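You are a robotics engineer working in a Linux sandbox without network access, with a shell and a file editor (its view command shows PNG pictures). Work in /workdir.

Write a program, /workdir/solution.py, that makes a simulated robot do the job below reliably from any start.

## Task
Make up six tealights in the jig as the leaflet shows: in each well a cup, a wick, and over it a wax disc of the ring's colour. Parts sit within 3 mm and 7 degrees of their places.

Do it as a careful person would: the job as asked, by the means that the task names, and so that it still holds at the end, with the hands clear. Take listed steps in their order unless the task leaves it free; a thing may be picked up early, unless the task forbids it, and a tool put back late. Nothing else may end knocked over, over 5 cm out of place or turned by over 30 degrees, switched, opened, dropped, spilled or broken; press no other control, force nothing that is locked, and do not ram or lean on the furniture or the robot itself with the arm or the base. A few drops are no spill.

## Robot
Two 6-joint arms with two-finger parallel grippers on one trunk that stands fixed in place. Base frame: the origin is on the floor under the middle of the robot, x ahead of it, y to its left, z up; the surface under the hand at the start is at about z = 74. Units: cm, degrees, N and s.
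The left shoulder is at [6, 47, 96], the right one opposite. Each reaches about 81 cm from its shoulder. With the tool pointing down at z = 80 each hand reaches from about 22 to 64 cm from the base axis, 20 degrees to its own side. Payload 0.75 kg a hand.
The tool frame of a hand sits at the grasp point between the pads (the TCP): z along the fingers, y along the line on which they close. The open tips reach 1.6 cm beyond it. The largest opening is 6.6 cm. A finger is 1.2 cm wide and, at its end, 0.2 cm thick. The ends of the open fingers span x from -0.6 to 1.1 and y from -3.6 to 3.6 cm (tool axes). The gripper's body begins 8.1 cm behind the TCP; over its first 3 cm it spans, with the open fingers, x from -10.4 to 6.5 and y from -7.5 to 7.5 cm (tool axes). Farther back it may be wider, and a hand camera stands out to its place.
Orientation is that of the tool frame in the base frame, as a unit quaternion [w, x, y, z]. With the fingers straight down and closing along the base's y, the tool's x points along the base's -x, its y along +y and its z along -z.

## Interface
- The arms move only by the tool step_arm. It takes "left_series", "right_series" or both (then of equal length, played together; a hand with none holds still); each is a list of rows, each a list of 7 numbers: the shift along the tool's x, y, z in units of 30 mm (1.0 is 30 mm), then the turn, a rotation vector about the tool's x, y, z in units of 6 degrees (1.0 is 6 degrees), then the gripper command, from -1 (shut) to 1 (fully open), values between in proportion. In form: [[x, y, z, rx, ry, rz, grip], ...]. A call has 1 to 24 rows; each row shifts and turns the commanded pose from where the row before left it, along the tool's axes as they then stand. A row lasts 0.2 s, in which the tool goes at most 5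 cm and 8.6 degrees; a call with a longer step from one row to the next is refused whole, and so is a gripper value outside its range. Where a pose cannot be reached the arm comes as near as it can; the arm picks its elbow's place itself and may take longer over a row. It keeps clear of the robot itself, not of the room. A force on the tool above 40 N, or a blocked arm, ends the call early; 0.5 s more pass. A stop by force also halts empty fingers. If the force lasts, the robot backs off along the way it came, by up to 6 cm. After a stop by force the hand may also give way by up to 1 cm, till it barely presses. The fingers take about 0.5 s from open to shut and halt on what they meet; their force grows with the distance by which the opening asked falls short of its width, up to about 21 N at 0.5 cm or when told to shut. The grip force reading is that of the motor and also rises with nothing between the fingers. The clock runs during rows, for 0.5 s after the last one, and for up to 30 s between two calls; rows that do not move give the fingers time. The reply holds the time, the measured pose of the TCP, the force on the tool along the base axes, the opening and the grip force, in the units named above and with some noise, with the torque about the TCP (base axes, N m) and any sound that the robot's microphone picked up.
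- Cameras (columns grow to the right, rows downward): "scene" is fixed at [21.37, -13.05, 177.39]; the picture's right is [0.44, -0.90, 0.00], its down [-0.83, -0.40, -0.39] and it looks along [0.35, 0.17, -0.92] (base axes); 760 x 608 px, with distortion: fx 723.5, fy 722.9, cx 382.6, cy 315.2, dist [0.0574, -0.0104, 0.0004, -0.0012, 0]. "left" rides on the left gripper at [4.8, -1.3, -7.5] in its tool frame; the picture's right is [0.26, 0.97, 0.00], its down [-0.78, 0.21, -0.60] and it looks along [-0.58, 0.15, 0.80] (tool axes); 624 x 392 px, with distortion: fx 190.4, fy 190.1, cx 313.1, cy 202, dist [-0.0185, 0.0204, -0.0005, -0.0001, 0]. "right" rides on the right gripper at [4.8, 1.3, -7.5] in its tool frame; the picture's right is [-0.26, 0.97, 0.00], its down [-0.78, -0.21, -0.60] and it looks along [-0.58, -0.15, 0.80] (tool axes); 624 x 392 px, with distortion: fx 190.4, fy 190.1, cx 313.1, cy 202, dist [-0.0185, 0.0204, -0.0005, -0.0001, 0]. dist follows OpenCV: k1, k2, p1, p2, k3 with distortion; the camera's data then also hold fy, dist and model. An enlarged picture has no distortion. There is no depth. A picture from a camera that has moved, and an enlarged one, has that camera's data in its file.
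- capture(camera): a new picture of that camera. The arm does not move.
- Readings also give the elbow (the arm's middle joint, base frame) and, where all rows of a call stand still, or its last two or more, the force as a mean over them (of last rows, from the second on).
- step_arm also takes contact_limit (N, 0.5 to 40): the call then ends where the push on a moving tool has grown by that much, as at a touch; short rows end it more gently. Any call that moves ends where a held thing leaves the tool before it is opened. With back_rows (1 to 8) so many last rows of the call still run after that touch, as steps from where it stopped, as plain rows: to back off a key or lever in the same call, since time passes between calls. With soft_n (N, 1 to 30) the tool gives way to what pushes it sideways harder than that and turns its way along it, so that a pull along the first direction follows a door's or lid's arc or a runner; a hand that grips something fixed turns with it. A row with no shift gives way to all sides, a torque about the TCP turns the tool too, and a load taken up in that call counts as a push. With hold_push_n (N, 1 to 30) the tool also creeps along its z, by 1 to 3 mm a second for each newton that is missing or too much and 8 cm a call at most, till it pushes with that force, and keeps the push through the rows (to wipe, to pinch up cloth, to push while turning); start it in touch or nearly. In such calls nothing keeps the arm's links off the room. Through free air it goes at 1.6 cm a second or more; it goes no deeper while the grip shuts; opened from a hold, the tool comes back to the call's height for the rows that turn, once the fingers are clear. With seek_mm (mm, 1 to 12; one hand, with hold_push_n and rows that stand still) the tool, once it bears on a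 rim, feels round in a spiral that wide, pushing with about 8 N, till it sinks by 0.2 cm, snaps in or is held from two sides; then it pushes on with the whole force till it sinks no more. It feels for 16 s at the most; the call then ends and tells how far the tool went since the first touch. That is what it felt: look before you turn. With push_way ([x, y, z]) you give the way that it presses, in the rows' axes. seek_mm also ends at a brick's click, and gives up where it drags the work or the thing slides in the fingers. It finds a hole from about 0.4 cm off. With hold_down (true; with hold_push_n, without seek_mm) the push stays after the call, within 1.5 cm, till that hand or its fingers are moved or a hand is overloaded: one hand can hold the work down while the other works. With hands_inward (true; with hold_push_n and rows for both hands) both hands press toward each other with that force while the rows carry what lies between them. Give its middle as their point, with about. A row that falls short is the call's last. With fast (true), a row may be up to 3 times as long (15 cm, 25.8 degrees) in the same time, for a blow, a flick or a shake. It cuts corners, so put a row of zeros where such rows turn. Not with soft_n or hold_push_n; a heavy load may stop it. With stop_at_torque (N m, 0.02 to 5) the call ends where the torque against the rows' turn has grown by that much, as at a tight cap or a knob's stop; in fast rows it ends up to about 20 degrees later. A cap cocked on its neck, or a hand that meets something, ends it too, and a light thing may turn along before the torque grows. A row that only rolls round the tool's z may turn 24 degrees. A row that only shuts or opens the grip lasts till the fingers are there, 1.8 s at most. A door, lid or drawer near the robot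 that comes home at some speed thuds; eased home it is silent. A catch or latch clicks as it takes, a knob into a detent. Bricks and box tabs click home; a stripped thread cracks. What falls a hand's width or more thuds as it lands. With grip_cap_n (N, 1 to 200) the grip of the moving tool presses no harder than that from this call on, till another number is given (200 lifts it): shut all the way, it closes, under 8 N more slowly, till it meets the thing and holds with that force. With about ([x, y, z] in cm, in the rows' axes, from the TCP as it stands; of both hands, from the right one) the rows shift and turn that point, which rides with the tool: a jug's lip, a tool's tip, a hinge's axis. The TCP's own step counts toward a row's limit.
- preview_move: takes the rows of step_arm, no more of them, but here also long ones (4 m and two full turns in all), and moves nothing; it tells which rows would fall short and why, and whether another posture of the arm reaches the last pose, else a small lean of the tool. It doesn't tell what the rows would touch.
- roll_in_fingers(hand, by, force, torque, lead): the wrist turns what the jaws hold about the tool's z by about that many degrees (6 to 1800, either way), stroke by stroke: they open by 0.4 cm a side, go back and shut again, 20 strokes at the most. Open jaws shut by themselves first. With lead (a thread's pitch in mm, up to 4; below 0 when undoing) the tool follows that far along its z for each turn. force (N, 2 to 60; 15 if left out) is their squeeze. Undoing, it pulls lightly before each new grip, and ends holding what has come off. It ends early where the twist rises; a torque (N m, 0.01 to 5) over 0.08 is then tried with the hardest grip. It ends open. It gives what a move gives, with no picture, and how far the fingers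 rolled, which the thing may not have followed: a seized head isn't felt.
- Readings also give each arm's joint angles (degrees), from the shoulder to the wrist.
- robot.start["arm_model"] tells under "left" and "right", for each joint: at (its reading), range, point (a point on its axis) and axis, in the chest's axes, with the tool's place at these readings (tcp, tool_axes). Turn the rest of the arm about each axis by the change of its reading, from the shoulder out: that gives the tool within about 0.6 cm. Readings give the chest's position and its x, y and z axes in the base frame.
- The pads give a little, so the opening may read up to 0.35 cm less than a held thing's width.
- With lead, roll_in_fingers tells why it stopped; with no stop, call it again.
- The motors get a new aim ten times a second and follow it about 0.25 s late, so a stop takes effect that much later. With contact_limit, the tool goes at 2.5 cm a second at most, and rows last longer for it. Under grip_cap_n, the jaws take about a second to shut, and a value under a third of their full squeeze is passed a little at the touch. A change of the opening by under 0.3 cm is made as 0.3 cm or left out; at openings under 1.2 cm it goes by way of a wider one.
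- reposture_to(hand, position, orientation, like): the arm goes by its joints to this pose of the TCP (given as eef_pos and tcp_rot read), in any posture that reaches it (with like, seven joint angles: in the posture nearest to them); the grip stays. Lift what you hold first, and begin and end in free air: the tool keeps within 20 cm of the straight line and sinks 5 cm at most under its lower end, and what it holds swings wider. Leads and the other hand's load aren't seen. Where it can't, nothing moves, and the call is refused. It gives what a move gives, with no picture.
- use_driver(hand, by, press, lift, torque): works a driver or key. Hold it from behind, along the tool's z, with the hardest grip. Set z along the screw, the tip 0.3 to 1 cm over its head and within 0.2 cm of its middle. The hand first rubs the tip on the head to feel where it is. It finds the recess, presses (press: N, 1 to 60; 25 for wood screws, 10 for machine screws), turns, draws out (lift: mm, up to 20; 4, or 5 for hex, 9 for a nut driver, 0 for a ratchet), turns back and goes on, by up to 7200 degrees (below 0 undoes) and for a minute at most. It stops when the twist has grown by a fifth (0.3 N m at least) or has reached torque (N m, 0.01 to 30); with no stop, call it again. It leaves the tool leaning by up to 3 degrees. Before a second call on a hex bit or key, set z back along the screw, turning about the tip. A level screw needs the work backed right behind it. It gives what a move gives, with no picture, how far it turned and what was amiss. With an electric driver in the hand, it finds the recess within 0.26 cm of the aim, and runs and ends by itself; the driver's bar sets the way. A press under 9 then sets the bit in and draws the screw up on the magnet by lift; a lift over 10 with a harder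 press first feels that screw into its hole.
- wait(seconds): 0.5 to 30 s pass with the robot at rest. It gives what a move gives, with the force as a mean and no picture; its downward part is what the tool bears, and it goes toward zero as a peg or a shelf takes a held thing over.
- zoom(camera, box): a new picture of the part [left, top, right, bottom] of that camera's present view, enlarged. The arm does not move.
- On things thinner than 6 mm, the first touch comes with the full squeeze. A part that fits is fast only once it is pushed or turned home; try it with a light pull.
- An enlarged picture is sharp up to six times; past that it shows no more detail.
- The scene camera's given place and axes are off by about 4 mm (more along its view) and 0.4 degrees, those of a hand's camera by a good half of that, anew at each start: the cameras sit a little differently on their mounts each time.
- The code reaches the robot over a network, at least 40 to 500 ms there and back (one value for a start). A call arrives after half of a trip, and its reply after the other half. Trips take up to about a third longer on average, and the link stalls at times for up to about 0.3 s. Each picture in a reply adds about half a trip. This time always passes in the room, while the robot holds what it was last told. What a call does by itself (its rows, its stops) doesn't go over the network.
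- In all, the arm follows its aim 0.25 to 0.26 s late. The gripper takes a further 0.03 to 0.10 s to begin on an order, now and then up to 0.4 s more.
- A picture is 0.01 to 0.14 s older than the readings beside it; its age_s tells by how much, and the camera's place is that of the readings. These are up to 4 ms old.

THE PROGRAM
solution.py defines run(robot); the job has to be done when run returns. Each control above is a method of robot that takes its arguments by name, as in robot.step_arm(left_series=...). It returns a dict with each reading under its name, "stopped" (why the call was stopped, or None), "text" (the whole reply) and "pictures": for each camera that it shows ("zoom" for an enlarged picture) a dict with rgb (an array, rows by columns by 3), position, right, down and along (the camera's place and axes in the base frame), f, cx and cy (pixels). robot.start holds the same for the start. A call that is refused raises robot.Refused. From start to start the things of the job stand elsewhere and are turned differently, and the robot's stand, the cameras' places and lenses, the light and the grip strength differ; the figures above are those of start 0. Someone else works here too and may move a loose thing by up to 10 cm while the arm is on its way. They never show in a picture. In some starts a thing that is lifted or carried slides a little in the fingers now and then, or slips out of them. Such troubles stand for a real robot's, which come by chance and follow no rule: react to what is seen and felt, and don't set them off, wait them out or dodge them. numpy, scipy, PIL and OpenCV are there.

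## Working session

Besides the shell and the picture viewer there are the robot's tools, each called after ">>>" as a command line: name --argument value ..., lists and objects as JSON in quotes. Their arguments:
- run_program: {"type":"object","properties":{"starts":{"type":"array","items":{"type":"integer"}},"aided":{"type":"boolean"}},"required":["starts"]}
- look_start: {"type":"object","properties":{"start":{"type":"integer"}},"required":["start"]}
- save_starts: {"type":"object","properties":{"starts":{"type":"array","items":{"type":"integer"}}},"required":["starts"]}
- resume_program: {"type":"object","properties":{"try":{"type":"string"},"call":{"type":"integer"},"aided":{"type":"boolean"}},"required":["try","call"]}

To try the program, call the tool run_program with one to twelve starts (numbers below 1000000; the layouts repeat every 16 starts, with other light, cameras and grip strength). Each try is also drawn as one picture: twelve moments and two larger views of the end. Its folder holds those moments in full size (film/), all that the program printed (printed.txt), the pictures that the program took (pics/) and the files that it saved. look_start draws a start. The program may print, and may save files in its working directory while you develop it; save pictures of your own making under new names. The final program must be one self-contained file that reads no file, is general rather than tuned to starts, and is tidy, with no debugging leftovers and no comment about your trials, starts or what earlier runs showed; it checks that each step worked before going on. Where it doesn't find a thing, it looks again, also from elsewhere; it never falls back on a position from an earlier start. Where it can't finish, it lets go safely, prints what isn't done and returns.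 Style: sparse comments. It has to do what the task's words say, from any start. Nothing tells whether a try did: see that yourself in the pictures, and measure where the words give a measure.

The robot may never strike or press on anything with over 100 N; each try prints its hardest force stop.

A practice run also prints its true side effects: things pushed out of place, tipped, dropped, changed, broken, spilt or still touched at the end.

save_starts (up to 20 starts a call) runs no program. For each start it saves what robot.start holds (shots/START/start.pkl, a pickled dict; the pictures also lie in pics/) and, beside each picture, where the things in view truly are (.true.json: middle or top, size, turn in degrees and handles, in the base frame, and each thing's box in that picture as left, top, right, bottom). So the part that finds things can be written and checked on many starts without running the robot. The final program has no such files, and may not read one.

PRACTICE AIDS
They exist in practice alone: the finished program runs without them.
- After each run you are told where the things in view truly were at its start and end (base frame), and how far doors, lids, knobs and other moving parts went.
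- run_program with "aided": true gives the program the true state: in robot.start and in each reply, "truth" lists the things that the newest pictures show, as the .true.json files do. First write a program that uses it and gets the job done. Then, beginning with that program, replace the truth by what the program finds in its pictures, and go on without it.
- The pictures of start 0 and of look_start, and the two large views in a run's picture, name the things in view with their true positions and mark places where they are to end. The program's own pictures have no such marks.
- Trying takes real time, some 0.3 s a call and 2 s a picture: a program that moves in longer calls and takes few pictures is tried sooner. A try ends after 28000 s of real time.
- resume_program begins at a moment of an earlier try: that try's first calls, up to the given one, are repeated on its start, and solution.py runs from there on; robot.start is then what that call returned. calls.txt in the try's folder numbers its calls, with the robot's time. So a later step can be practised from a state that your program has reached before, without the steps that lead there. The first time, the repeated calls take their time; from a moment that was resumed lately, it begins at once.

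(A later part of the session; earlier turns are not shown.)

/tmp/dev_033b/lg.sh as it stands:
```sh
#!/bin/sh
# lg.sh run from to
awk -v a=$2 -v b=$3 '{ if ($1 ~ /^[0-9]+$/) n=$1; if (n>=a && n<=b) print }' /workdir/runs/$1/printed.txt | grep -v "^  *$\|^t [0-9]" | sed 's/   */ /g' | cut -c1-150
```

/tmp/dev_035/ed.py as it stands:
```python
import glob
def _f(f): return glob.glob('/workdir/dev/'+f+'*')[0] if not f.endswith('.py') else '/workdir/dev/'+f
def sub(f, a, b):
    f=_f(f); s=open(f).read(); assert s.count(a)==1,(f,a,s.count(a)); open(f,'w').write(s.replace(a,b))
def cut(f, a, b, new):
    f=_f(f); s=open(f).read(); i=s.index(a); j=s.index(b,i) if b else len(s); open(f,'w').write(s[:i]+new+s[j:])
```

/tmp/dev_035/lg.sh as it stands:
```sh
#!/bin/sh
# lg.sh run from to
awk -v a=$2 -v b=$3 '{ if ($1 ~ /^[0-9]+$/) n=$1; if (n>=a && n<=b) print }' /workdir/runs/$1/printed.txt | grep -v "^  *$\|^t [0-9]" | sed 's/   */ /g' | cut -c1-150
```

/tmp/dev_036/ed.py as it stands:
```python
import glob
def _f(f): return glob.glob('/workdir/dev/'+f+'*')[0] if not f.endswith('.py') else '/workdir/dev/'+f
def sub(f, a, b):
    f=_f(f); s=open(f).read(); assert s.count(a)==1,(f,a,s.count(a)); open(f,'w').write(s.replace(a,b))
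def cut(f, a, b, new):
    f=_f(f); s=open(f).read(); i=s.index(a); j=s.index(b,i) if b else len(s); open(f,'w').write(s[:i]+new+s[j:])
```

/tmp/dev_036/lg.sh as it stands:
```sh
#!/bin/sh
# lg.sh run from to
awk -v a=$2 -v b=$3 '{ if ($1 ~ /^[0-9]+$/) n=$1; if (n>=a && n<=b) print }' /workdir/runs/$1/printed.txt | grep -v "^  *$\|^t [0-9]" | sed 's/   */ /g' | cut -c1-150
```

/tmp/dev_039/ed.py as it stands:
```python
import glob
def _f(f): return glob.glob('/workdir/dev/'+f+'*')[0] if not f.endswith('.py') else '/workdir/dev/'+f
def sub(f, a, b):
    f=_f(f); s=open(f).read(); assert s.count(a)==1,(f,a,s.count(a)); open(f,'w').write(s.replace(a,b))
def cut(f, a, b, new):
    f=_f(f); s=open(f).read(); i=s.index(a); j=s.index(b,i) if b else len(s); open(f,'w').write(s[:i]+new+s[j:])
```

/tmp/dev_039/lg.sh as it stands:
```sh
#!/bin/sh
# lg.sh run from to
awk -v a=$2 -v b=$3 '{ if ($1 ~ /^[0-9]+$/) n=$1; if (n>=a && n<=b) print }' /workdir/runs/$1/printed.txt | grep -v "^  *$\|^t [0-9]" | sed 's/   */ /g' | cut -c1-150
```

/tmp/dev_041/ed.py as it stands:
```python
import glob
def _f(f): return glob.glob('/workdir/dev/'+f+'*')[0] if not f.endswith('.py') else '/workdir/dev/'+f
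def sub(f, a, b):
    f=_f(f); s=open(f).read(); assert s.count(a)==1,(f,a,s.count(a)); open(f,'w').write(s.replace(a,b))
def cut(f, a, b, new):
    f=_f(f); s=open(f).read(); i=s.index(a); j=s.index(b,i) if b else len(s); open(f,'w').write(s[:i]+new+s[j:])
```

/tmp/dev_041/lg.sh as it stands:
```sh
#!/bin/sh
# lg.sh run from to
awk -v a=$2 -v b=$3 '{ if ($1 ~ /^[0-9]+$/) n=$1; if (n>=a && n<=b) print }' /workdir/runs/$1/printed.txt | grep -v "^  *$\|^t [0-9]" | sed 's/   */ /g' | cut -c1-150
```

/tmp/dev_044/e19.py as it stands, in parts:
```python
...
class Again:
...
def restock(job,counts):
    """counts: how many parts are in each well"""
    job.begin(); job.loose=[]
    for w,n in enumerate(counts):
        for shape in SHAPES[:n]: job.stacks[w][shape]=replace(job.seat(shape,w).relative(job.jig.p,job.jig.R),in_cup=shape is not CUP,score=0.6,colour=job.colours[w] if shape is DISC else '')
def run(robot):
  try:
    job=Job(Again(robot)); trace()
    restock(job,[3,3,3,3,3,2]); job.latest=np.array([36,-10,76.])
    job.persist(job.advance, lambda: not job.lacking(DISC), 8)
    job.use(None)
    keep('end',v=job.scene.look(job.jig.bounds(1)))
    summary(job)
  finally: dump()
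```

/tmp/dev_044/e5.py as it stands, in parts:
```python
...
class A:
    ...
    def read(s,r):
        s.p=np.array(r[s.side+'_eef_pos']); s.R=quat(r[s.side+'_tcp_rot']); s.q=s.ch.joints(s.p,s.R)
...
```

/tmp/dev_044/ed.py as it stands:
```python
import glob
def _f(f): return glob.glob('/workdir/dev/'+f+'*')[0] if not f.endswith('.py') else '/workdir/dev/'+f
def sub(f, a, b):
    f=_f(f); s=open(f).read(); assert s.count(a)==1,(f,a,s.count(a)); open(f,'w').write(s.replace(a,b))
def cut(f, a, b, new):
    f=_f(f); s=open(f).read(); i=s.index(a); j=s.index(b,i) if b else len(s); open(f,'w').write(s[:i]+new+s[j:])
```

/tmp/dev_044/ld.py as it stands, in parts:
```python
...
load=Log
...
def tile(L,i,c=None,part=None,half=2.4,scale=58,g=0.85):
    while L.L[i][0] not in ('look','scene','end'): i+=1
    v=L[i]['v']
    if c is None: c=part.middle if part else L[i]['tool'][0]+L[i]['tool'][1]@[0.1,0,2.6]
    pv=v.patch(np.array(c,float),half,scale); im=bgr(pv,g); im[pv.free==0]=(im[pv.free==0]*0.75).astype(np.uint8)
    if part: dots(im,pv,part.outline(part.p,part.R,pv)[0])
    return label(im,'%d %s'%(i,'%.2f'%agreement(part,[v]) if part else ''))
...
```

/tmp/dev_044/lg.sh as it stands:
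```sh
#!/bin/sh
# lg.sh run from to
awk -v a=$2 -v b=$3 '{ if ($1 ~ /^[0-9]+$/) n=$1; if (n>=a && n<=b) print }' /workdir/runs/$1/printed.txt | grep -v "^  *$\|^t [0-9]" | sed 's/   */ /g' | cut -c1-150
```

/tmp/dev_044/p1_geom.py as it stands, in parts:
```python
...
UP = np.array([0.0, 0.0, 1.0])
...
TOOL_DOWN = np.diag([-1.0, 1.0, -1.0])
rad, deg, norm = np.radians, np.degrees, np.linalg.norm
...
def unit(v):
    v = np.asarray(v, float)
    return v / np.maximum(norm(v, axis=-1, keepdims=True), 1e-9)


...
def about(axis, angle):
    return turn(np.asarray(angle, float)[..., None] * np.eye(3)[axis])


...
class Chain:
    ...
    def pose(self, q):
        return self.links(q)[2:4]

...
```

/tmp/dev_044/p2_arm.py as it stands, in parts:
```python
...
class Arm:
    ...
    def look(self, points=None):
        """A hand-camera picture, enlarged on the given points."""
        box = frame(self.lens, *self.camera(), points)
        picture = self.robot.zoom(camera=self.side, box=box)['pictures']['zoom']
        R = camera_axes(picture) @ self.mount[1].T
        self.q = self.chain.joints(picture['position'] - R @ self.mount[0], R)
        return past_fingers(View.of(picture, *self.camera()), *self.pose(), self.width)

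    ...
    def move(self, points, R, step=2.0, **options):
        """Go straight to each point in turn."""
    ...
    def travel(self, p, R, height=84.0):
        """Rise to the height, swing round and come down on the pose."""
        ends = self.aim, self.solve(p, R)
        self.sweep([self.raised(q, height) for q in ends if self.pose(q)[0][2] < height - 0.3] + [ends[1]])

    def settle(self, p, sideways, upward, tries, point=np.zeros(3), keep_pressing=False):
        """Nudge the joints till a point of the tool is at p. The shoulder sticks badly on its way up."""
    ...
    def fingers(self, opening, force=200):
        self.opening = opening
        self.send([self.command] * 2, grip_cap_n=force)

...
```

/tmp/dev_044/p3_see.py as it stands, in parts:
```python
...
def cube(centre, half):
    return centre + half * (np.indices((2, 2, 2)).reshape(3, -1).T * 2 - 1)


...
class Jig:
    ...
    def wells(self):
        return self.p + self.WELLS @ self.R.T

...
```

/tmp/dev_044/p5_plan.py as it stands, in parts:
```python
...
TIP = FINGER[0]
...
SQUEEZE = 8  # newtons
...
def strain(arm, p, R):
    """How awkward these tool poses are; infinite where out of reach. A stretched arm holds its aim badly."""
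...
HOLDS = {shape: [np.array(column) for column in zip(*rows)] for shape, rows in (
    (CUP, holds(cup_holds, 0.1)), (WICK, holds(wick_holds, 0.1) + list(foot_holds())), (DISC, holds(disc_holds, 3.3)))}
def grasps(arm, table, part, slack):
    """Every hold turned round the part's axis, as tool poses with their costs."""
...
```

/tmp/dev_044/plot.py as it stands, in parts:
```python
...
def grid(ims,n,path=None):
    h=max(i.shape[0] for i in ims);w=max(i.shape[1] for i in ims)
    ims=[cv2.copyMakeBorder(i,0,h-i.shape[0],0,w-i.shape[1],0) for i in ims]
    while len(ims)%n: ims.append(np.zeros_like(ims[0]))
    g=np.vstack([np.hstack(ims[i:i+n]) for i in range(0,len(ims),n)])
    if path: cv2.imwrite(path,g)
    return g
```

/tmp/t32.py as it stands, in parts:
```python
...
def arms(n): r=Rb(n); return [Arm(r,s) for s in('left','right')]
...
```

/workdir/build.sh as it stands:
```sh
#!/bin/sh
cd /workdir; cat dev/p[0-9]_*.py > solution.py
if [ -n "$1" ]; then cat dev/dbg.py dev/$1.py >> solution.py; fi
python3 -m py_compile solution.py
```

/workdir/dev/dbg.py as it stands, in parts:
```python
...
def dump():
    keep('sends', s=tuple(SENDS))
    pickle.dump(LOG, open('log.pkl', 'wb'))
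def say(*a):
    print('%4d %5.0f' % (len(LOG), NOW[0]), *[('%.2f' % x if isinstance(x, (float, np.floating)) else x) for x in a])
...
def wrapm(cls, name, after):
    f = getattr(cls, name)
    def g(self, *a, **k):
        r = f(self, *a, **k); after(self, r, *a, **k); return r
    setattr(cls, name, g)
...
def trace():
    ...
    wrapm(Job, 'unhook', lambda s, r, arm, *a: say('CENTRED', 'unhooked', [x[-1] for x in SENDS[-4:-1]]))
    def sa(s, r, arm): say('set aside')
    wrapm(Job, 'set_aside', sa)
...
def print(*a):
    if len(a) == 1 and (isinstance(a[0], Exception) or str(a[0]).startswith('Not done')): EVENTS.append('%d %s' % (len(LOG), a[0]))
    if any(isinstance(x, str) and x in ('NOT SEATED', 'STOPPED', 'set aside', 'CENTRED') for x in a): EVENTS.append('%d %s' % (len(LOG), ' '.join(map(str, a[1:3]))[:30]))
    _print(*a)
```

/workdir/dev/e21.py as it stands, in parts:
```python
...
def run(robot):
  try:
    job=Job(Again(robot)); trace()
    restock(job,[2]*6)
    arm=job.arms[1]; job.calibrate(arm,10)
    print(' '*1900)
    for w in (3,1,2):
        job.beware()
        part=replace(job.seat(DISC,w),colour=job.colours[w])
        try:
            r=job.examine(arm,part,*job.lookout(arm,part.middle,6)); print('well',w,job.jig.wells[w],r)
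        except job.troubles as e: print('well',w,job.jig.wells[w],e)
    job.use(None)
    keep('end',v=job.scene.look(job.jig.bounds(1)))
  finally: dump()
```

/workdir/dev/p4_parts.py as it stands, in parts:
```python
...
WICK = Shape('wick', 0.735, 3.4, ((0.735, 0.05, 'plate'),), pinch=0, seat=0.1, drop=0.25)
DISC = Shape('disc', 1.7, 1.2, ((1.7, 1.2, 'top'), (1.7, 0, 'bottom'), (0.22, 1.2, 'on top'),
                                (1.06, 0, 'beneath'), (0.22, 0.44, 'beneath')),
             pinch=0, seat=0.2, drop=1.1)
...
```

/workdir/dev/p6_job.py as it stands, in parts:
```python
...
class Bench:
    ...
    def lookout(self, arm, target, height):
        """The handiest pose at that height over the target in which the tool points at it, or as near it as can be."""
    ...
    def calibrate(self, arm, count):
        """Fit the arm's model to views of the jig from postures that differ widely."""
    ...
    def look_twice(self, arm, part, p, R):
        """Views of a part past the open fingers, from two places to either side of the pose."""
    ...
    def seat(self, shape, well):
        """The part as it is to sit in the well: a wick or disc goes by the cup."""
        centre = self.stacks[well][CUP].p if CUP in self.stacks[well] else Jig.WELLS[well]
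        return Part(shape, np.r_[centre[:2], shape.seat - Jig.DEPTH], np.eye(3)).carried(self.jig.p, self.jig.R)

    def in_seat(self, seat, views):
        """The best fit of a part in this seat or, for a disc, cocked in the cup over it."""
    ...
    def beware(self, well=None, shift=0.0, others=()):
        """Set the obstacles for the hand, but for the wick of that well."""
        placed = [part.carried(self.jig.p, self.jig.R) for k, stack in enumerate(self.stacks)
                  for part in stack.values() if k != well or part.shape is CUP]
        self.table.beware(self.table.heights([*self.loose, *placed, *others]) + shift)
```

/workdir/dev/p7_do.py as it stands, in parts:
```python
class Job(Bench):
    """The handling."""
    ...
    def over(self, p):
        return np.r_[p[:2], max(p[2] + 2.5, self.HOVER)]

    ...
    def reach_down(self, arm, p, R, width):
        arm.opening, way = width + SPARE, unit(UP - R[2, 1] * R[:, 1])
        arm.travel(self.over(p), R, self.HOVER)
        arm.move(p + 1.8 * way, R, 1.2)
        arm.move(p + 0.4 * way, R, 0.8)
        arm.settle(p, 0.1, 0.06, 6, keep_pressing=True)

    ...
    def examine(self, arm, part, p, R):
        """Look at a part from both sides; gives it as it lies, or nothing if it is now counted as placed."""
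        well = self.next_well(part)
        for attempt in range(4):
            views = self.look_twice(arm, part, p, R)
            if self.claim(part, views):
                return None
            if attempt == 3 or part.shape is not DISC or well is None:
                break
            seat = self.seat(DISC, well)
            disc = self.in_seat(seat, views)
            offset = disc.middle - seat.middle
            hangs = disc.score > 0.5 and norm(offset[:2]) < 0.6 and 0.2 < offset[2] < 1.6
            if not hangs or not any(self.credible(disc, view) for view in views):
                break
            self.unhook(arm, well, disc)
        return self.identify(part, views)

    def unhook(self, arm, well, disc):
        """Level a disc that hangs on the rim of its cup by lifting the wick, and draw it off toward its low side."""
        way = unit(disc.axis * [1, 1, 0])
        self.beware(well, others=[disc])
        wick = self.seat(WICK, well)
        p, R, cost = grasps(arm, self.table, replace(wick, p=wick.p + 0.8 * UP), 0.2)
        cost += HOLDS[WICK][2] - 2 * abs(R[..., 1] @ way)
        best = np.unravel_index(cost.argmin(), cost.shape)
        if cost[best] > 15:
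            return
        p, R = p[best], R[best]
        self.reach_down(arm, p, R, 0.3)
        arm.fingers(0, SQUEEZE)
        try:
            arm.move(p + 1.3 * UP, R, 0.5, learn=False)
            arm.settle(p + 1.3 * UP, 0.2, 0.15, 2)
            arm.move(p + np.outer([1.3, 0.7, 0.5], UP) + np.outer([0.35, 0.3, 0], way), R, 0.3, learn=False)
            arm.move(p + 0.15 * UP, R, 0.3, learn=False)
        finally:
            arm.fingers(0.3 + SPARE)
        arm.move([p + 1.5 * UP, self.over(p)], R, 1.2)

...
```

>>> resume_program --try "044_start50" --call 562

```text
start 50: the program ran to its end; ended at 3529 s after 1191 calls; force stops 0; side effects: none; picture: runs/048_start50/film.png
truly, at the start (base frame, cm): tealight jig middle [53.5, -2.0, 75.1], turned -90.0 degrees; tealight cup middle [64.8, 26.1, 75.6], turned 158.0 degrees; wick middle [54.6, 11.7, 75.7], turned 0.0 degrees; cream wax disc middle [47.9, -18.2, 75.5], turned 171.0 degrees; tealight cup middle [50.0, 34.1, 75.6], turned -154.0 degrees; wick middle [45.7, 12.1, 75.7], turned 140.0 degrees; red wax disc middle [41.2, -16.4, 75.1], turned 50.0 degrees; tealight cup middle [67.2, 15.7, 75.6], turned -44.0 degrees; wick middle [54.0, 27.6, 76.6], turned 61.0 degrees; green wax disc middle [61.7, -37.6, 75.5], turned 35.0 degrees; tealight cup middle [59.0, 33.1, 75.6], turned 140.0 degrees; wick middle [50.0, -23.6, 76.6], turned 48.0 degrees; red wax disc middle [68.6, -27.5, 75.2], turned -42.0 degrees; tealight cup middle [48.6, 22.7, 75.6], turned -170.0 degrees; wick middle [58.7, -22.3, 76.6], turned 95.0 degrees; green wax disc middle [61.4, -30.8, 75.5], turned 83.0 degrees
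truly, at the end (base frame, cm): tealight jig middle [33.7, 0.1, 75.1], turned -97.0 degrees; tealight cup middle [29.7, -6.0, 76.3], turned 87.0 degrees; wick middle [37.0, -0.2, 77.4], turned -23.0 degrees; cream wax disc middle [31.6, 6.7, 78.3], turned -116.0 degrees; tealight cup middle [31.2, 7.1, 76.3], turned 154.0 degrees; wick middle [37.3, 7.8, 77.1], turned 152.0 degrees; red wax disc middle [32.7, 19.3, 74.6], turned 17.0 degrees; tealight cup middle [31.3, 7.1, 78.1], turned -103.0 degrees; green wax disc middle [37.0, -0.2, 76.3], turned 84.0 degrees; tealight cup middle [38.2, 6.0, 77.8], turned 71.0 degrees; wick middle [32.2, 6.4, 78.5], turned 78.0 degrees; red wax disc middle [68.6, -27.5, 75.2], turned -42.0 degrees; tealight cup middle [37.7, 6.4, 76.3], turned 167.0 degrees; wick middle [38.1, 5.9, 78.9], turned 102.0 degrees; green wax disc middle [61.4, -30.8, 75.5], turned 83.0 degrees; tealight cup middle [37.0, -0.2, 76.3], turned -112.0 degrees
                                                                                                                                                                                                                                                                                                                                                                                                                                                                                                                                                                                                                                                                                                                                                                                                                                                                                                                                                                                                                                                                                                                                                                                                                                                                                                                                                                                                                                                                 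                                                                                                                                                                                                                                                                                                                                                                                                                                                                                
t 3528 placed 12 events: 86 NS 3; 87 CENTRED unhooked; 89 NS 3; 90 CENTRED unhooked; 92 NS 3; 93 CENTRED unhooked; 95 NS 3; 112 NS 0; 113 CENTRED unhooked; 115 NS 0; 116 CENTRED unhooked; 118 NS 0; 119 CENTRED unhooked; 121 NS 0; 125 NS 0; 126 CENTRED unhooked; 128 NS 0; 129 CENTRED unhooked; 131 NS 0; 132 CENTRED unhooked; 134 NS 0; 138 NS 0; 139 CENTRED unhooked; 141 NS 0; 142 CENTRED unhooked; 144 NS 0; 145 CENTRED unhooked; 147 NS 0; 153 STOPPED stopped in row 6 (righ; 153 stopped in row 6 (right hand): the held thing left the tool; the commanded pose is now the measured one; 190 the left hand is held up; 213 NS 3
```

```bash
cd /workdir; sh dev/lg.sh 047_start63 96 186 | grep -v "held\|jig d\|wick\|0.05, 0.12\|0.3, 0.5\|0.1, 0.06" | cut -c1-120
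```

```text
 97 1383 settle [ 0.6 -0.4 2. ] (0.3, 0.2, 2) [-1.1, -2.6, 6.9]
 99 1391 NOT SEATED 0 <disc [28.88 -3.85 76.42] t22@143 s0.75> off [-0.04 0.05 0.63]
 100 1410 settle [-0.6 -0.2 0. ] (0.2, 0.15, 2) [1.3, 2.4, 2.7]
 100 1418 CENTRED unhooked [[0.1, 2.0, 4.6], [1.2, 2.4, 4.4], [1.0, 2.2, 2.8]]
 102 1422 NOT SEATED 0 <disc [28.8 -3.93 76.26] t16@108 s0.77> off [ 0.01 -0. 0.49]
 103 1434 settle [0.1 1.2 0.8] (0.2, 0.15, 2) [-0.6, -1.6, -5.7]
 103 1443 CENTRED unhooked [[4.7, 10.4, -2.6], [0.8, 2.3, 2.7], [-0.4, 0.6, 1.9]]
 105 1448 NOT SEATED 0 <disc [28.79 -3.79 76.37] t6@-103 s0.73> off [ 0.04 -0.08 0.62]
 106 1462 settle [-0.2 0.3 0.2] (0.2, 0.15, 2) [-0.6, -0.5, -6.2]
 106 1471 CENTRED unhooked [[-4.0, -9.4, 2.2], [0.8, 2.1, 2.7], [-2.7, -1.5, 2.1]]
 108 1478 SEATED 0 <disc [28.74 -3.66 75.66] t0@23 s0.84> off [ 0. 0.11 -0.09]
 111 1485 ident <rdisc [45.95 -7.02 74.81] t33@88 s0.83> hover -0.11
 112 1485 grasp right tilt 17 beta 22 [ 0.61 -0. 2.2 ] q [ 53. 14. -28. -21. 81. -4.] room [0.55]
 114 1492 ident <rdisc [45.93 -7.05 74.85] t31@89 s0.88> hover -0.04
 115 1492 grasp right tilt 16 beta 22 [ 0.61 -0. 2.2 ] q [ 53. 16. -33. -21. 77. -5.] room [0.57]
 125 1535 settle [ 1. -0.2 1.4] (0.3, 0.2, 2) [-6.4, -10.7, 4.6]
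 127 1543 SEATED 2 <disc [34.95 -1.83 75.65] t0@-1 s0.73> off [-0.05 -0.11 -0.11]
 130 1550 ident <gdisc [58.4 -7.94 74.94] t0@-178 s0.84> hover 0.04
 131 1550 grasp right tilt 23 beta 22 [0.61 0. 2.2 ] q [ 37. 16. -33. -0. 52. -9.] room [0.38]
 141 1596 settle [1. 1.2 4.5] (0.3, 0.2, 2) [-2.6, -5.0, -0.7]
 143 1603 NOT SEATED 3 <disc [33.17 4.5 76.21] t24@158 s0.68> off [-0. 0.02 0.42]
 144 1618 settle [ 0.8 -0.6 0. ] (0.2, 0.15, 2) [1.6, 3.3, 3.4]
 144 1627 CENTRED unhooked [[-6.9, -13.8, 2.1], [0.9, 1.2, 3.3], [-4.4, -8.1, 1.6]]
 146 1631 NOT SEATED 3 <disc [33.12 4.5 76.25] t20@158 s0.67> off [-0.02 0.01 0.46]
 147 1643 settle [-1.1 0.4 0.1] (0.2, 0.15, 2) [0.5, 0.0, -5.5]
 147 1651 CENTRED unhooked [[-6.3, -12.0, 1.4], [1.7, 4.6, 4.7], [2.1, 1.3, 0.9]]
 149 1656 NOT SEATED 3 <disc [33.11 4.51 76.2 ] t15@164 s0.69> off [ 0.01 -0.01 0.43]
 150 1672 settle [1.5 0. 1.3] (0.2, 0.15, 2) [0.7, 2.4, -4.1]
 150 1681 CENTRED unhooked [[-4.4, -8.2, 1.5], [0.2, 0.9, 3.0], [-0.6, -1.0, 2.4]]
 152 1685 NOT SEATED 3 <disc [33.04 4.58 76.15] t14@173 s0.72> off [-0.06 0.02 0.38]
 153 1685 ident <gdisc [33.22 4.61 76.08] t20@172 s0.71> hover -0.04
 156 1698 NOT SEATED 3 <disc [33.2 4.53 76.13] t18@170 s0.75> off [ 0.07 -0. 0.35]
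 157 1712 settle [-0.1 0.8 -1.2] (0.2, 0.15, 2) [-0.7, -0.2, -4.9]
 157 1720 CENTRED unhooked [[-6.1, 8.8, 3.5], [-2.4, 2.8, 2.5], [-1.0, 4.9, 3.0]]
 159 1726 SEATED 3 <disc [32.98 4.56 75.65] t0@-121 s0.74> off [ 0.03 -0.01 -0.1 ]
 162 1741 ident <cdisc [ 68.19 -20.97 74.94] t34@-2 s0.70> hover 0.00
 163 1741 grasp right tilt 30 beta 60 [0.52 0. 1.55] q [ 22. 15. -34. 6. 43. 4.] room [0.07]
 166 1775 settle [ 0. 0.7 -0.5] (0.3, 0.08, 4) [-5.1, -3.3, 4.4]
 168 1783 ident <cdisc [ 32.74 -15.51 73.88] t0@53 s0.75> hover -0.12
 169 1783 set aside
 171 1796 ident <cdisc [ 32.8 -15.48 73.94] t0@-168 s0.90> hover -0.06
 172 1796 grasp right tilt 15 beta 15 [0.4 0. 2.21] q [ 50. 51. -106. 2. 21. -14.] room [0.38]
 182 1854 settle [0. 0.7 0.2] (0.3, 0.2, 2) [8.4, 15.5, -0.6]
 184 1862 NOT SEATED 5 <disc [39.17 6.52 76.3 ] t12@59 s0.65> off [0.03 0.06 0.52]
 185 1875 settle [ 1. -0.3 1.2] (0.2, 0.15, 2) [1.2, 2.2, -5.6]
 185 1884 CENTRED unhooked [[11.5, 16.6, -4.6], [3.4, 3.3, 2.5], [-4.2, -5.9, 2.2]]
```

```bash
cd /workdir; sh dev/lg.sh 048_start50 84 156 | grep -v "jig d\|wick\|0.05, 0.12\|0.3, 0.5\|0.1, 0.06" | cut -c1-120; cat > /tmp/w2.py <<'E'
exec(open('/workdir/dev/ld.py').read())
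ims=[]
for run,idx in (('047_start63',(99,102,105,108)),('048_start50',(86,89,92,95)),('048_start50',(112,115,118,147))):
    L=load(run); c=L[idx[0]]['part'].middle
    for i in idx: ims.append(tile(L,i-1,c,None,half=2.8,scale=52))
grid(ims,4,'/tmp/a.png')
E
python3 /tmp/w2.py
```

```text
 84 1365 settle [-0.1 0.3 2.9] (0.3, 0.2, 2) [1.3, 3.3, -0.4]
 86 1373 NOT SEATED 3 <disc [30.58 0.37 76.51] t24@-36 s0.70> off [ 0.07 -0.03 0.71]
 87 1386 settle [-0.2 0.4 0.1] (0.2, 0.15, 2) [0.3, 2.5, -4.6]
 87 1394 CENTRED unhooked [[-4.3, -7.7, 2.5], [2.2, 2.8, 4.2], [-3.8, -7.2, 1.5]]
 89 1398 NOT SEATED 3 <disc [30.54 0.43 76.25] t19@-48 s0.70> off [-0.04 0.03 0.47]
 90 1411 settle [-0.5 0.1 0.3] (0.2, 0.15, 2) [1.4, 3.8, -4.9]
 90 1419 CENTRED unhooked [[-1.2, -4.9, 2.1], [-0.6, 0.6, 3.1], [-3.7, -7.1, 1.8]]
 92 1424 NOT SEATED 3 <disc [30.52 0.44 76.32] t19@-43 s0.71> off [-0.04 0.04 0.54]
 93 1436 settle [0.3 1.1 1. ] (0.2, 0.15, 2) [1.7, 4.0, -5.7]
 93 1445 CENTRED unhooked [[-5.3, -9.3, 2.2], [-1.6, -3.4, 4.4], [-1.4, -1.1, 2.3]]
 95 1449 NOT SEATED 3 <disc [30.47 0.35 76.36] t18@-38 s0.71> off [-0.09 -0.03 0.58]
 96 1449 ident <rdisc [30.55 0.47 76.32] t20@-52 s0.70> hover 0.18
 99 1457 ident <cdisc [ 48.14 -18.61 74.88] t0@86 s0.88> hover -0.02
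 100 1457 grasp right tilt 0 beta 0 [ 0. -0. 2.1] q [ 35. 32. -64. -2. 61. -3.] room [0.38]
 102 1473 held [-0.02 -0. 2.02] beta 0 d [ 0.02 -0. -0.09] 0.0 deg s0.77 w 3.37
 107 1484 held [-0.01 0. 2. ] beta 1 d [ 0.01 0.01 -0.01] 0.8 deg s0.61 w 3.37
 110 1498 settle [-0. 1.2 2.5] (0.3, 0.2, 2) [0.8, 0.6, 0.3]
 112 1505 NOT SEATED 0 <disc [36.29 -7.09 76.33] t21@14 s0.70> off [-0.01 0.03 0.54]
 113 1521 settle [ 0.9 -0.1 -0.2] (0.2, 0.15, 2) [-4.4, -4.8, -0.5]
 113 1530 CENTRED unhooked [[8.2, 10.9, -2.4], [-1.4, -1.6, 3.3], [-2.8, -3.9, 2.6]]
 115 1536 NOT SEATED 0 <disc [36.26 -7.13 76.32] t20@19 s0.73> off [-0.05 0.01 0.53]
 116 1548 settle [-0.8 -0.5 -1.4] (0.2, 0.15, 2) [-0.3, -1.6, -5.5]
 116 1556 CENTRED unhooked [[8.9, 10.2, -3.3], [-0.4, -1.3, 4.8], [-1.2, -1.3, 2.8]]
 118 1562 NOT SEATED 0 <disc [36.33 -7.17 76.28] t22@23 s0.73> off [ 0.03 -0.02 0.49]
 119 1576 settle [ 0.7 -0.5 -0.2] (0.2, 0.15, 2) [-1.1, 0.0, -5.4]
 119 1584 CENTRED unhooked [[9.3, 10.9, -3.9], [-3.0, -5.9, 2.4], [-1.3, -1.0, 3.1]]
 121 1590 NOT SEATED 0 <disc [36.26 -7.16 76.24] t21@14 s0.73> off [-0.03 -0.04 0.45]
 122 1590 ident <cdisc [36.24 -7.12 76.25] t22@8 s0.71> hover 0.07
 125 1596 NOT SEATED 0 <disc [36.23 -7.13 76.3 ] t23@7 s0.71> off [-0.04 -0.03 0.5 ]
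 126 1610 settle [0.5 0.5 1.3] (0.2, 0.15, 2) [-0.4, -0.7, -5.5]
 126 1618 CENTRED unhooked [[8.1, 10.9, -3.0], [-4.3, -5.8, 3.9], [0.5, 0.8, 2.4]]
 128 1624 NOT SEATED 0 <disc [36.24 -7.13 76.27] t23@1 s0.71> off [-0.03 -0.06 0.48]
 129 1640 settle [-0.7 0.2 0.4] (0.2, 0.15, 2) [1.8, 1.4, 2.5]
 129 1648 CENTRED unhooked [[8.0, 10.2, -2.8], [-2.1, -3.0, 2.7], [-3.5, -3.0, 2.6]]
 131 1654 NOT SEATED 0 <disc [36.28 -7.03 76.32] t20@-5 s0.71> off [-0.02 0.03 0.54]
 132 1667 settle [ 0.8 -0.1 -0.2] (0.2, 0.15, 2) [5.6, 8.7, -4.1]
 132 1675 CENTRED unhooked [[8.3, 9.9, -3.4], [-4.2, -6.6, 3.0], [0.3, 1.1, 3.5]]
 134 1681 NOT SEATED 0 <disc [36.24 -7.1 76.29] t21@-3 s0.73> off [-0.05 -0.05 0.51]
 135 1681 ident <cdisc [36.24 -7.11 76.29] t21@-3 s0.73> hover 0.14
 136 1681 grasp right tilt 2 beta 23 [0.67 0. 2.34] q [ 54. 36. -66. -4. 60. 56.] room [-0.28]
 138 1689 NOT SEATED 0 <disc [36.2 -7.21 76.32] t23@9 s0.71> off [-0.08 -0.1 0.53]
 139 1706 settle [ 0.6 0.1 -1.1] (0.2, 0.15, 2) [-0.1, -1.9, -5.3]
 139 1714 CENTRED unhooked [[8.2, 10.6, -3.4], [-5.1, -6.9, 4.6], [0.0, -0.2, 2.5]]
 141 1724 NOT SEATED 0 <disc [36.22 -7.17 76.4 ] t23@9 s0.70> off [-0.06 -0.07 0.6 ]
 142 1740 settle [ 0.9 0.9 -0.4] (0.2, 0.15, 2) [1.3, 1.7, -5.5]
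 142 1749 CENTRED unhooked [[6.9, 9.1, -2.5], [-3.9, -6.7, 1.9], [-0.1, 0.7, 3.1]]
 144 1758 NOT SEATED 0 <disc [36.2 -7.13 76.35] t22@-2 s0.72> off [-0.08 -0.07 0.56]
 145 1777 settle [0.3 1. 0.1] (0.2, 0.15, 2) [1.5, 1.9, 3.6]
 145 1786 CENTRED unhooked [[8.6, 10.1, -2.2], [-1.3, -1.3, 3.5], [0.4, 1.8, 3.1]]
 147 1795 NOT SEATED 0 <disc [36.23 -7.13 76.33] t21@-3 s0.72> off [-0.06 -0.08 0.54]
 148 1795 ident <cdisc [36.23 -7.11 76.34] t21@-7 s0.72> hover 0.20
 149 1795 grasp right tilt 2 beta 23 [0.67 0. 2.34] q [ 54. 36. -66. -4. 60. 59.] room [-0.29]
 151 1811 held [ 0.63 -0.02 2.26] beta 24 d [-0.06 -0.02 -0.02] 1.6 deg s0.59 w 3.66
 153 1820 STOPPED stopped in row 6 (right hand): the held thing left the tool; the commanded pose is now the measured on
stopped in row 6 (right hand): the held thing left the tool; the commanded pose is now the measured one
```

View /tmp/a.png

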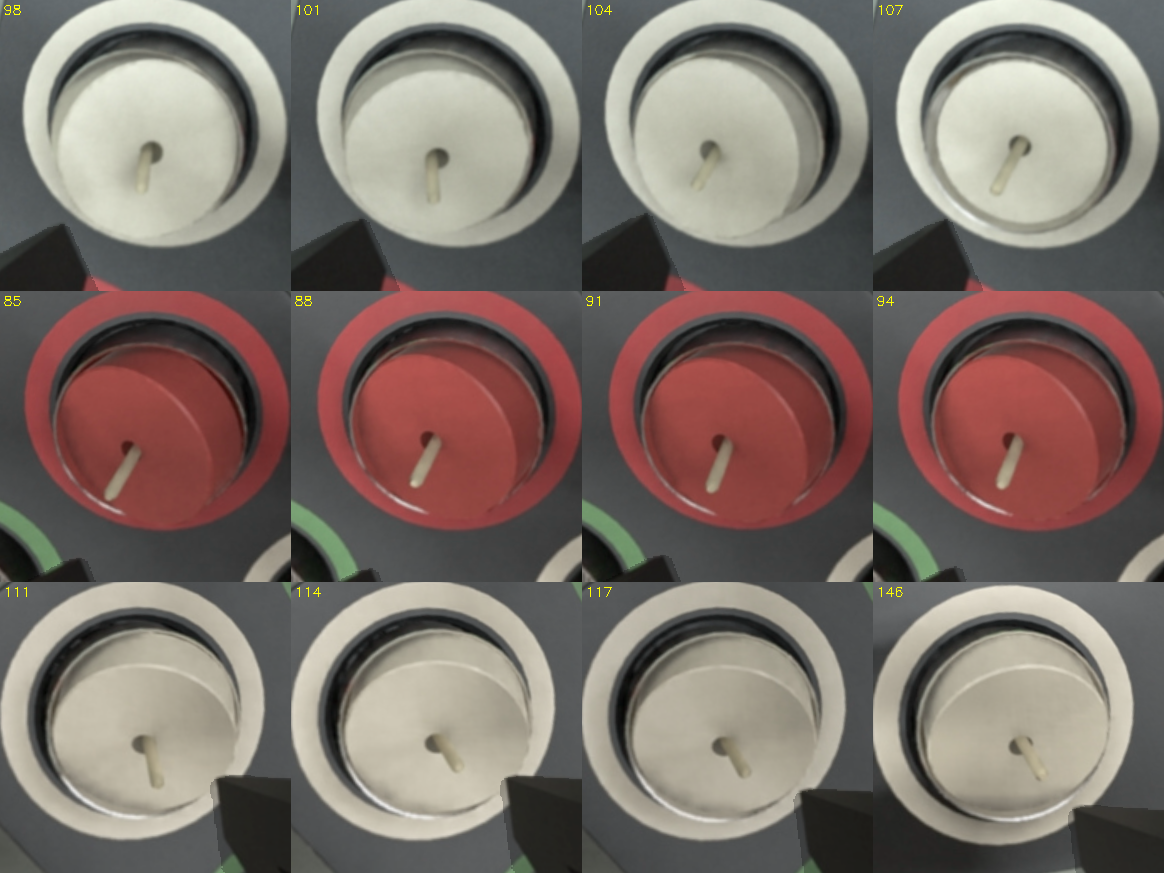

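```bash
cd /workdir; awk '$2>1503 && $2<1508' runs/048_start50/calls.txt; head -2 runs/048_start50/calls.txt; python3 - <<'E'
s=open('/workdir/dev/e19.py').read()
s=s[:s.index('def run(robot)')]+'''def run(robot):
  try:
    job=Job(Again(robot)); trace()
    restock(job,[2]*6)
    arm=job.arms[1]; job.calibrate(arm,10)
    print(' '*1900)
    for xy in ([30.5,0.3],[36.3,-7.1]):
        w=int(norm(job.jig.wells[:,:2]-xy,axis=1).argmin())
        job.beware(); seat=job.seat(DISC,w)
        views=job.look_twice(arm,seat,*job.lookout(arm,seat.middle,6)); disc=job.in_seat(seat,views); say(disc)
        way = unit(disc.axis * [1, 1, 0])
        job.beware(w, others=[disc]); wick = job.seat(WICK, w)
        p, R, cost = grasps(arm, job.table, replace(wick, p=wick.p + 0.8 * UP), 0.2)
        cost += HOLDS[WICK][2] - 2 * abs(R[..., 1] @ way)
        best = np.unravel_index(cost.argmin(), cost.shape); p, R = p[best], R[best]
        job.reach_down(arm, p, R, 0.3); arm.fingers(0, SQUEEZE)
        for h,s in ((0,0),(0.6,0),(1.3,0),(1.3,0.35),(0.7,0.3),(0.15,0)):
            arm.move(p+h*UP+s*way,R,0.3,learn=False); arm.look(cube(seat.middle+UP,3.2)); say(h,s,arm.pose()[0]-p,arm.width)
        arm.fingers(1.6); arm.move([p + 1.5 * UP, job.over(p)], R, 1.2)
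  finally: dump()
'''
open('/workdir/dev/e23.py','w').write(s)
E
./build.sh e23
```

```text
802 1503.3 s zoom
803 1505.3 s step_arm
804 1505.5 s zoom
1 0.9 s reposture_to
2 4.9 s step_arm
```

>>> resume_program --try "048_start50" --call 804

```text
start 50: the program ran to its end; ended at 1709 s after 106 calls; force stops 0; side effects: none; picture: runs/049_start50/film.png
truly, at the start (base frame, cm): tealight jig middle [53.5, -2.0, 75.1], turned -90.0 degrees; tealight cup middle [64.8, 26.1, 75.6], turned 158.0 degrees; wick middle [54.6, 11.7, 75.7], turned 0.0 degrees; cream wax disc middle [47.9, -18.2, 75.5], turned 171.0 degrees; tealight cup middle [50.0, 34.1, 75.6], turned -154.0 degrees; wick middle [45.7, 12.1, 75.7], turned 140.0 degrees; red wax disc middle [41.2, -16.4, 75.1], turned 50.0 degrees; tealight cup middle [67.2, 15.7, 75.6], turned -44.0 degrees; wick middle [54.0, 27.6, 76.6], turned 61.0 degrees; green wax disc middle [61.7, -37.6, 75.5], turned 35.0 degrees; tealight cup middle [59.0, 33.1, 75.6], turned 140.0 degrees; wick middle [50.0, -23.6, 76.6], turned 48.0 degrees; red wax disc middle [68.6, -27.5, 75.2], turned -42.0 degrees; tealight cup middle [48.6, 22.7, 75.6], turned -170.0 degrees; wick middle [58.7, -22.3, 76.6], turned 95.0 degrees; green wax disc middle [61.4, -30.8, 75.5], turned 83.0 degrees
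truly, at the end (base frame, cm): tealight jig middle [33.7, 0.1, 75.1], turned -97.0 degrees; tealight cup middle [29.7, -6.0, 76.3], turned 87.0 degrees; wick middle [37.0, -0.1, 77.4], turned -23.0 degrees; cream wax disc middle [36.1, -6.9, 77.2], turned -172.0 degrees; tealight cup middle [31.2, 7.1, 76.3], turned 157.0 degrees; wick middle [37.7, 6.4, 77.4], turned 128.0 degrees; red wax disc middle [30.3, 0.5, 77.0], turned 44.0 degrees; tealight cup middle [36.1, -7.0, 76.7], turned -85.0 degrees; wick middle [31.2, 7.1, 77.4], turned 28.0 degrees; green wax disc middle [61.7, -37.6, 75.5], turned 35.0 degrees; tealight cup middle [30.4, 0.5, 76.3], turned 104.0 degrees; wick middle [36.3, -6.8, 77.8], turned 80.0 degrees; red wax disc middle [68.6, -27.5, 75.2], turned -42.0 degrees; tealight cup middle [37.7, 6.3, 76.3], turned 166.0 degrees; wick middle [30.5, 0.6, 77.5], turned 133.0 degrees; green wax disc middle [61.4, -30.8, 75.5], turned 83.0 degrees
                                                                                                                                                                                                                                                                                                                                                                                                                                                                                                                                                                                                                                                                                                                                                                                                                                                                                                                                                                                                                                                                                                                                                                                                                                                                                                                                                                                                                                                                         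                                                                                                                                                                                                                                                                                                                                               
  35  1648 <disc [30.43  0.14 76.48] t23@22 s0.65>
  35  1657     settle [-0.1  0.6  0.2] (0.1, 0.06, 6) [-3.7, -6.5, -1.5]
  36  1660 0 0 [0.07 0.07 0.24] 0.07
  37  1663 0.60 0 [0.09 0.08 0.72] 0.07
  38  1665 1.30 0 [ 0.05 -0.07  1.31] 0.07
  39  1667 1.30 0.35 [0.33 0.04 1.26] 0.07
  40  1669 0.70 0.30 [ 0.25 -0.01  0.71] 0.07
  41  1672 0.15 0 [0.1  0.1  0.51] 0.07
  43  1682 <disc [36.44 -6.81 76.36] t25@-67 s0.69>
  43  1690     settle [0.6 0.4 0.2] (0.1, 0.06, 6) [-3.3, -5.3, -3.0]
  44  1694 0 0 [0.04 0.06 0.08] 0.07
  45  1696 0.60 0 [0.03 0.04 0.69] 0.07
  46  1698 1.30 0 [0.04 0.01 1.3 ] 0.07
  47  1700 1.30 0.35 [ 0.15 -0.3   1.36] 0.07
  48  1702 0.70 0.30 [ 0.08 -0.19  0.75] 0.07
  49  1705 0.15 0 [ 0.07 -0.05  0.32] 0.07
```

```bash
cd /workdir; cat > /tmp/w2.py <<'E'
exec(open('/workdir/dev/ld.py').read())
L=load('049_start50'); ims=[]
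for i in range(35,41): ims.append(tile(L,i,[30.43,0.14,77.3],None,half=2.9,scale=44))
for i in range(43,49): ims.append(tile(L,i,[36.4,-6.9,77.3],None,half=2.9,scale=44))
grid(ims,6,'/tmp/a.png')
E
python3 /tmp/w2.py
```

```text
(no output)
```

View /tmp/a.png

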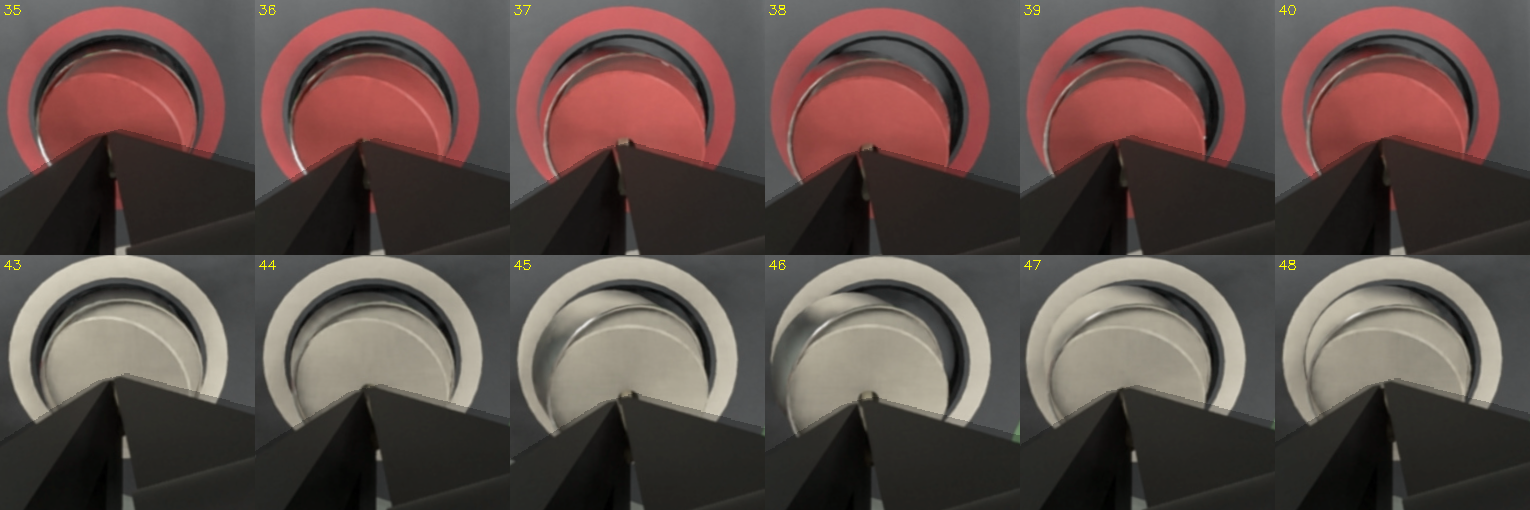

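```bash
cd /workdir; python3 - <<'E'
exec(open('/workdir/dev/ed.py').read())
sub('p7_do',"            self.unhook(arm, well, disc)\n","            (self.unhook if attempt % 2 else self.press_home)(arm, well, disc)\n")
sub('p7_do',"for attempt in range(4):\n            views = self.look_twice","for attempt in range(6):\n            views = self.look_twice")
sub('p7_do',"if attempt == 3 or part.shape","if attempt == 5 or part.shape")
sub('p7_do',"    def unhook(self","""    def press_home(self, arm, well, disc):
        \"\"\"Push down a disc that is wedged in its cup, with a fingertip on its high side and one on its low side.\"\"\"
        way = unit(disc.axis * [1, 1, 0])
        yaws = np.arctan2(way[1], way[0]) + rad([60, 90, 120, -60, -90, -120])
        R = (about(2, yaws)[:, None] @ about(1, rad(np.arange(-30, 31, 6))) @ TOOL_DOWN).reshape(-1, 3, 3)
        tips = TIP @ np.swapaxes(R, 1, 2)
        p = self.seat(DISC, well).p + (DISC.height - tips[..., 2].min(1))[:, None] * UP - tips.mean(1) * [1, 1, 0]
        cost = strain(arm, p, R) + 10 * (R[..., 0] @ way) ** 2 + 4 * abs(R[:, 2, 0])
        p, R, arm.opening = p[cost.argmin()], R[cost.argmin()], 2.0
        arm.travel(self.over(p), R, self.HOVER)
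        arm.move(p + 1.4 * UP, R, 1.2)
        arm.settle(p + 1.4 * UP, 0.08, 0.2, 6)
        arm.move(p, R, 0.3, learn=False)
        arm.move([p + 1.4 * UP, self.over(p)], R, 1.2, learn=False)

    def unhook(self""")
sub('dbg',"    def sa(s, r, arm)","    wrapm(Job, 'press_home', lambda s, r, arm, *a: say('CENTRED', 'pressed', SENDS[-2][-1]))\n    def sa(s, r, arm)")
s=open('/workdir/dev/e21.py').read()
s=s.replace("    for w in (3,1,2):\n","    for xy in ([30.5,0.3],[36.3,-7.1]):\n        w=int(norm(job.jig.wells[:,:2]-xy,axis=1).argmin())\n")
open('/workdir/dev/e21.py','w').write(s)
E
./build.sh e21
```

```text
(no output)
```

>>> resume_program --try "048_start50" --call 804

```text
start 50: the program ran to its end; ended at 1867 s after 186 calls; force stops 0; side effects: none; picture: runs/050_start50/film.png
truly, at the start (base frame, cm): tealight jig middle [53.5, -2.0, 75.1], turned -90.0 degrees; tealight cup middle [64.8, 26.1, 75.6], turned 158.0 degrees; wick middle [54.6, 11.7, 75.7], turned 0.0 degrees; cream wax disc middle [47.9, -18.2, 75.5], turned 171.0 degrees; tealight cup middle [50.0, 34.1, 75.6], turned -154.0 degrees; wick middle [45.7, 12.1, 75.7], turned 140.0 degrees; red wax disc middle [41.2, -16.4, 75.1], turned 50.0 degrees; tealight cup middle [67.2, 15.7, 75.6], turned -44.0 degrees; wick middle [54.0, 27.6, 76.6], turned 61.0 degrees; green wax disc middle [61.7, -37.6, 75.5], turned 35.0 degrees; tealight cup middle [59.0, 33.1, 75.6], turned 140.0 degrees; wick middle [50.0, -23.6, 76.6], turned 48.0 degrees; red wax disc middle [68.6, -27.5, 75.2], turned -42.0 degrees; tealight cup middle [48.6, 22.7, 75.6], turned -170.0 degrees; wick middle [58.7, -22.3, 76.6], turned 95.0 degrees; green wax disc middle [61.4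, -30.8, 75.5], turned 83.0 degrees
truly, at the end (base frame, cm): tealight jig middle [33.7, 0.1, 75.1], turned -97.0 degrees; tealight cup middle [29.7, -6.0, 76.3], turned 87.0 degrees; wick middle [37.0, -0.1, 77.4], turned -23.0 degrees; cream wax disc middle [36.2, -6.7, 76.7], turned -167.0 degrees; tealight cup middle [31.2, 7.1, 76.3], turned 157.0 degrees; wick middle [37.7, 6.4, 77.4], turned 128.0 degrees; red wax disc middle [30.4, 0.6, 76.9], turned 40.0 degrees; tealight cup middle [36.2, -6.7, 76.3], turned -81.0 degrees; wick middle [31.2, 7.1, 77.4], turned 28.0 degrees; green wax disc middle [61.7, -37.6, 75.5], turned 35.0 degrees; tealight cup middle [30.4, 0.6, 76.3], turned 102.0 degrees; wick middle [36.2, -6.8, 77.4], turned 62.0 degrees; red wax disc middle [68.6, -27.5, 75.2], turned -42.0 degrees; tealight cup middle [37.7, 6.3, 76.3], turned 166.0 degrees; wick middle [30.5, 0.6, 77.4], turned 137.0 degrees; green wax disc middle [61.4, -30.8, 75.5], turned 83.0 degrees
ENTRED unhooked [[7.5, 14.9, -3.2], [-0.8, -0.3, 3.9], [0.5, 0.4, 3.5]]
  41  1697 NOT SEATED 3 <disc [30.39  0.16 76.43] t22@5 s0.69> off [-0.08 -0.07  0.64]
  42  1702     settle [-0.2  0.1  1.1] (0.08, 0.2, 6) [1.4, 1.9, 3.8]
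  42  1708 CENTRED pressed [-4.9, -11.0, 14.3]
  44  1714 NOT SEATED 3 <disc [30.41  0.25 76.4 ] t21@-6 s0.68> off [-0.06 -0.02  0.61]
  45  1721     settle [-0.3 -0.5  0. ] (0.1, 0.06, 6) [-2.4, -2.9, 2.9]
  45  1725     settle [ 0.1 -0.8 -0.5] (0.2, 0.15, 2) [-0.3, 0.0, -6.3]
  45  1733 CENTRED unhooked [[6.6, 11.3, -2.5], [0.9, 1.8, 3.8], [1.0, 2.0, 2.9]]
  47  1738 NOT SEATED 3 <disc [30.42  0.36 76.33] t20@-19 s0.71> off [-0.07  0.05  0.55]
  48  1742     settle [-0.6  0.3  0.4] (0.08, 0.2, 6) [0.9, 0.7, 3.3]
  48  1747 CENTRED pressed [-0.6, -0.8, 12.3]
  50  1751 NOT SEATED 3 <disc [30.47  0.38 76.34] t20@-20 s0.71> off [-0.02  0.06  0.55]
  51  1751   ident <rdisc [30.48  0.39 76.33] t20@-20 s0.70> hover 0.19
well 3 [30.69  0.25 76.2 ] <rdisc [30.48  0.39 76.33] t20@-20 s0.70>
  54  1758 NOT SEATED 0 <disc [36.42 -6.82 76.39] t25@-66 s0.68> off [0.06 0.03 0.59]
  55  1764     settle [-0.1  0.1 -1.2] (0.08, 0.2, 6) [1.2, 1.3, -0.1]
  55  1769 CENTRED pressed [-5.5, -6.8, 15.1]
  57  1774 NOT SEATED 0 <disc [36.35 -6.95 76.31] t19@-54 s0.68> off [ 0.   -0.02  0.53]
  58  1783     settle [ 0.4 -0.1 -0.4] (0.1, 0.06, 6) [-4.3, -3.9, -1.4]
  58  1787     settle [0.3 0.1 0.1] (0.2, 0.15, 2) [0.0, -0.6, -5.9]
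  58  1795 CENTRED unhooked [[-6.3, -8.5, 1.6], [-1.0, -2.7, 2.4], [1.3, 2.3, 2.9]]
  60  1799 NOT SEATED 0 <disc [36.34 -7.08 76.22] t14@-49 s0.70> off [-0.03 -0.1   0.45]
  61  1805     settle [-0.  -0.1 -0.6] (0.08, 0.2, 6) [-4.4, -4.9, -2.1]
  61  1810 CENTRED pressed [-3.9, -4.5, 14.3]
  63  1814 NOT SEATED 0 <disc [36.43 -7.02 76.23] t13@-47 s0.72> off [ 0.06 -0.03  0.47]
  64  1827     settle [ 0.1 -0.3 -0.1] (0.1, 0.06, 6) [0.5, 0.9, -0.2]
  64  1832     settle [ 0.3 -1.  -0.7] (0.2, 0.15, 2) [-4.1, -4.7, -2.4]
  64  1841 CENTRED unhooked [[-6.1, -7.4, 1.8], [2.7, 2.5, 3.5], [-3.5, -5.1, 1.6]]
  66  1845 NOT SEATED 0 <disc [36.38 -6.98 76.17] t12@-57 s0.75> off [-0.01 -0.    0.4 ]
  67  1850     settle [-0.2  0.2  0.2] (0.08, 0.2, 6) [1.5, 2.6, 3.1]
  67  1854 CENTRED pressed [-1.5, -1.5, 11.6]
  69  1860 NOT SEATED 0 <disc [36.54 -6.89 76.19] t13@-83 s0.72> off [0.09 0.06 0.43]
  70  1860   ident <cdisc [36.41 -6.85 76.11] t16@-61 s0.71> hover 0.11
well 0 [36.46 -7.09 76.2 ] <cdisc [36.41 -6.85 76.11] t16@-61 s0.71>
```

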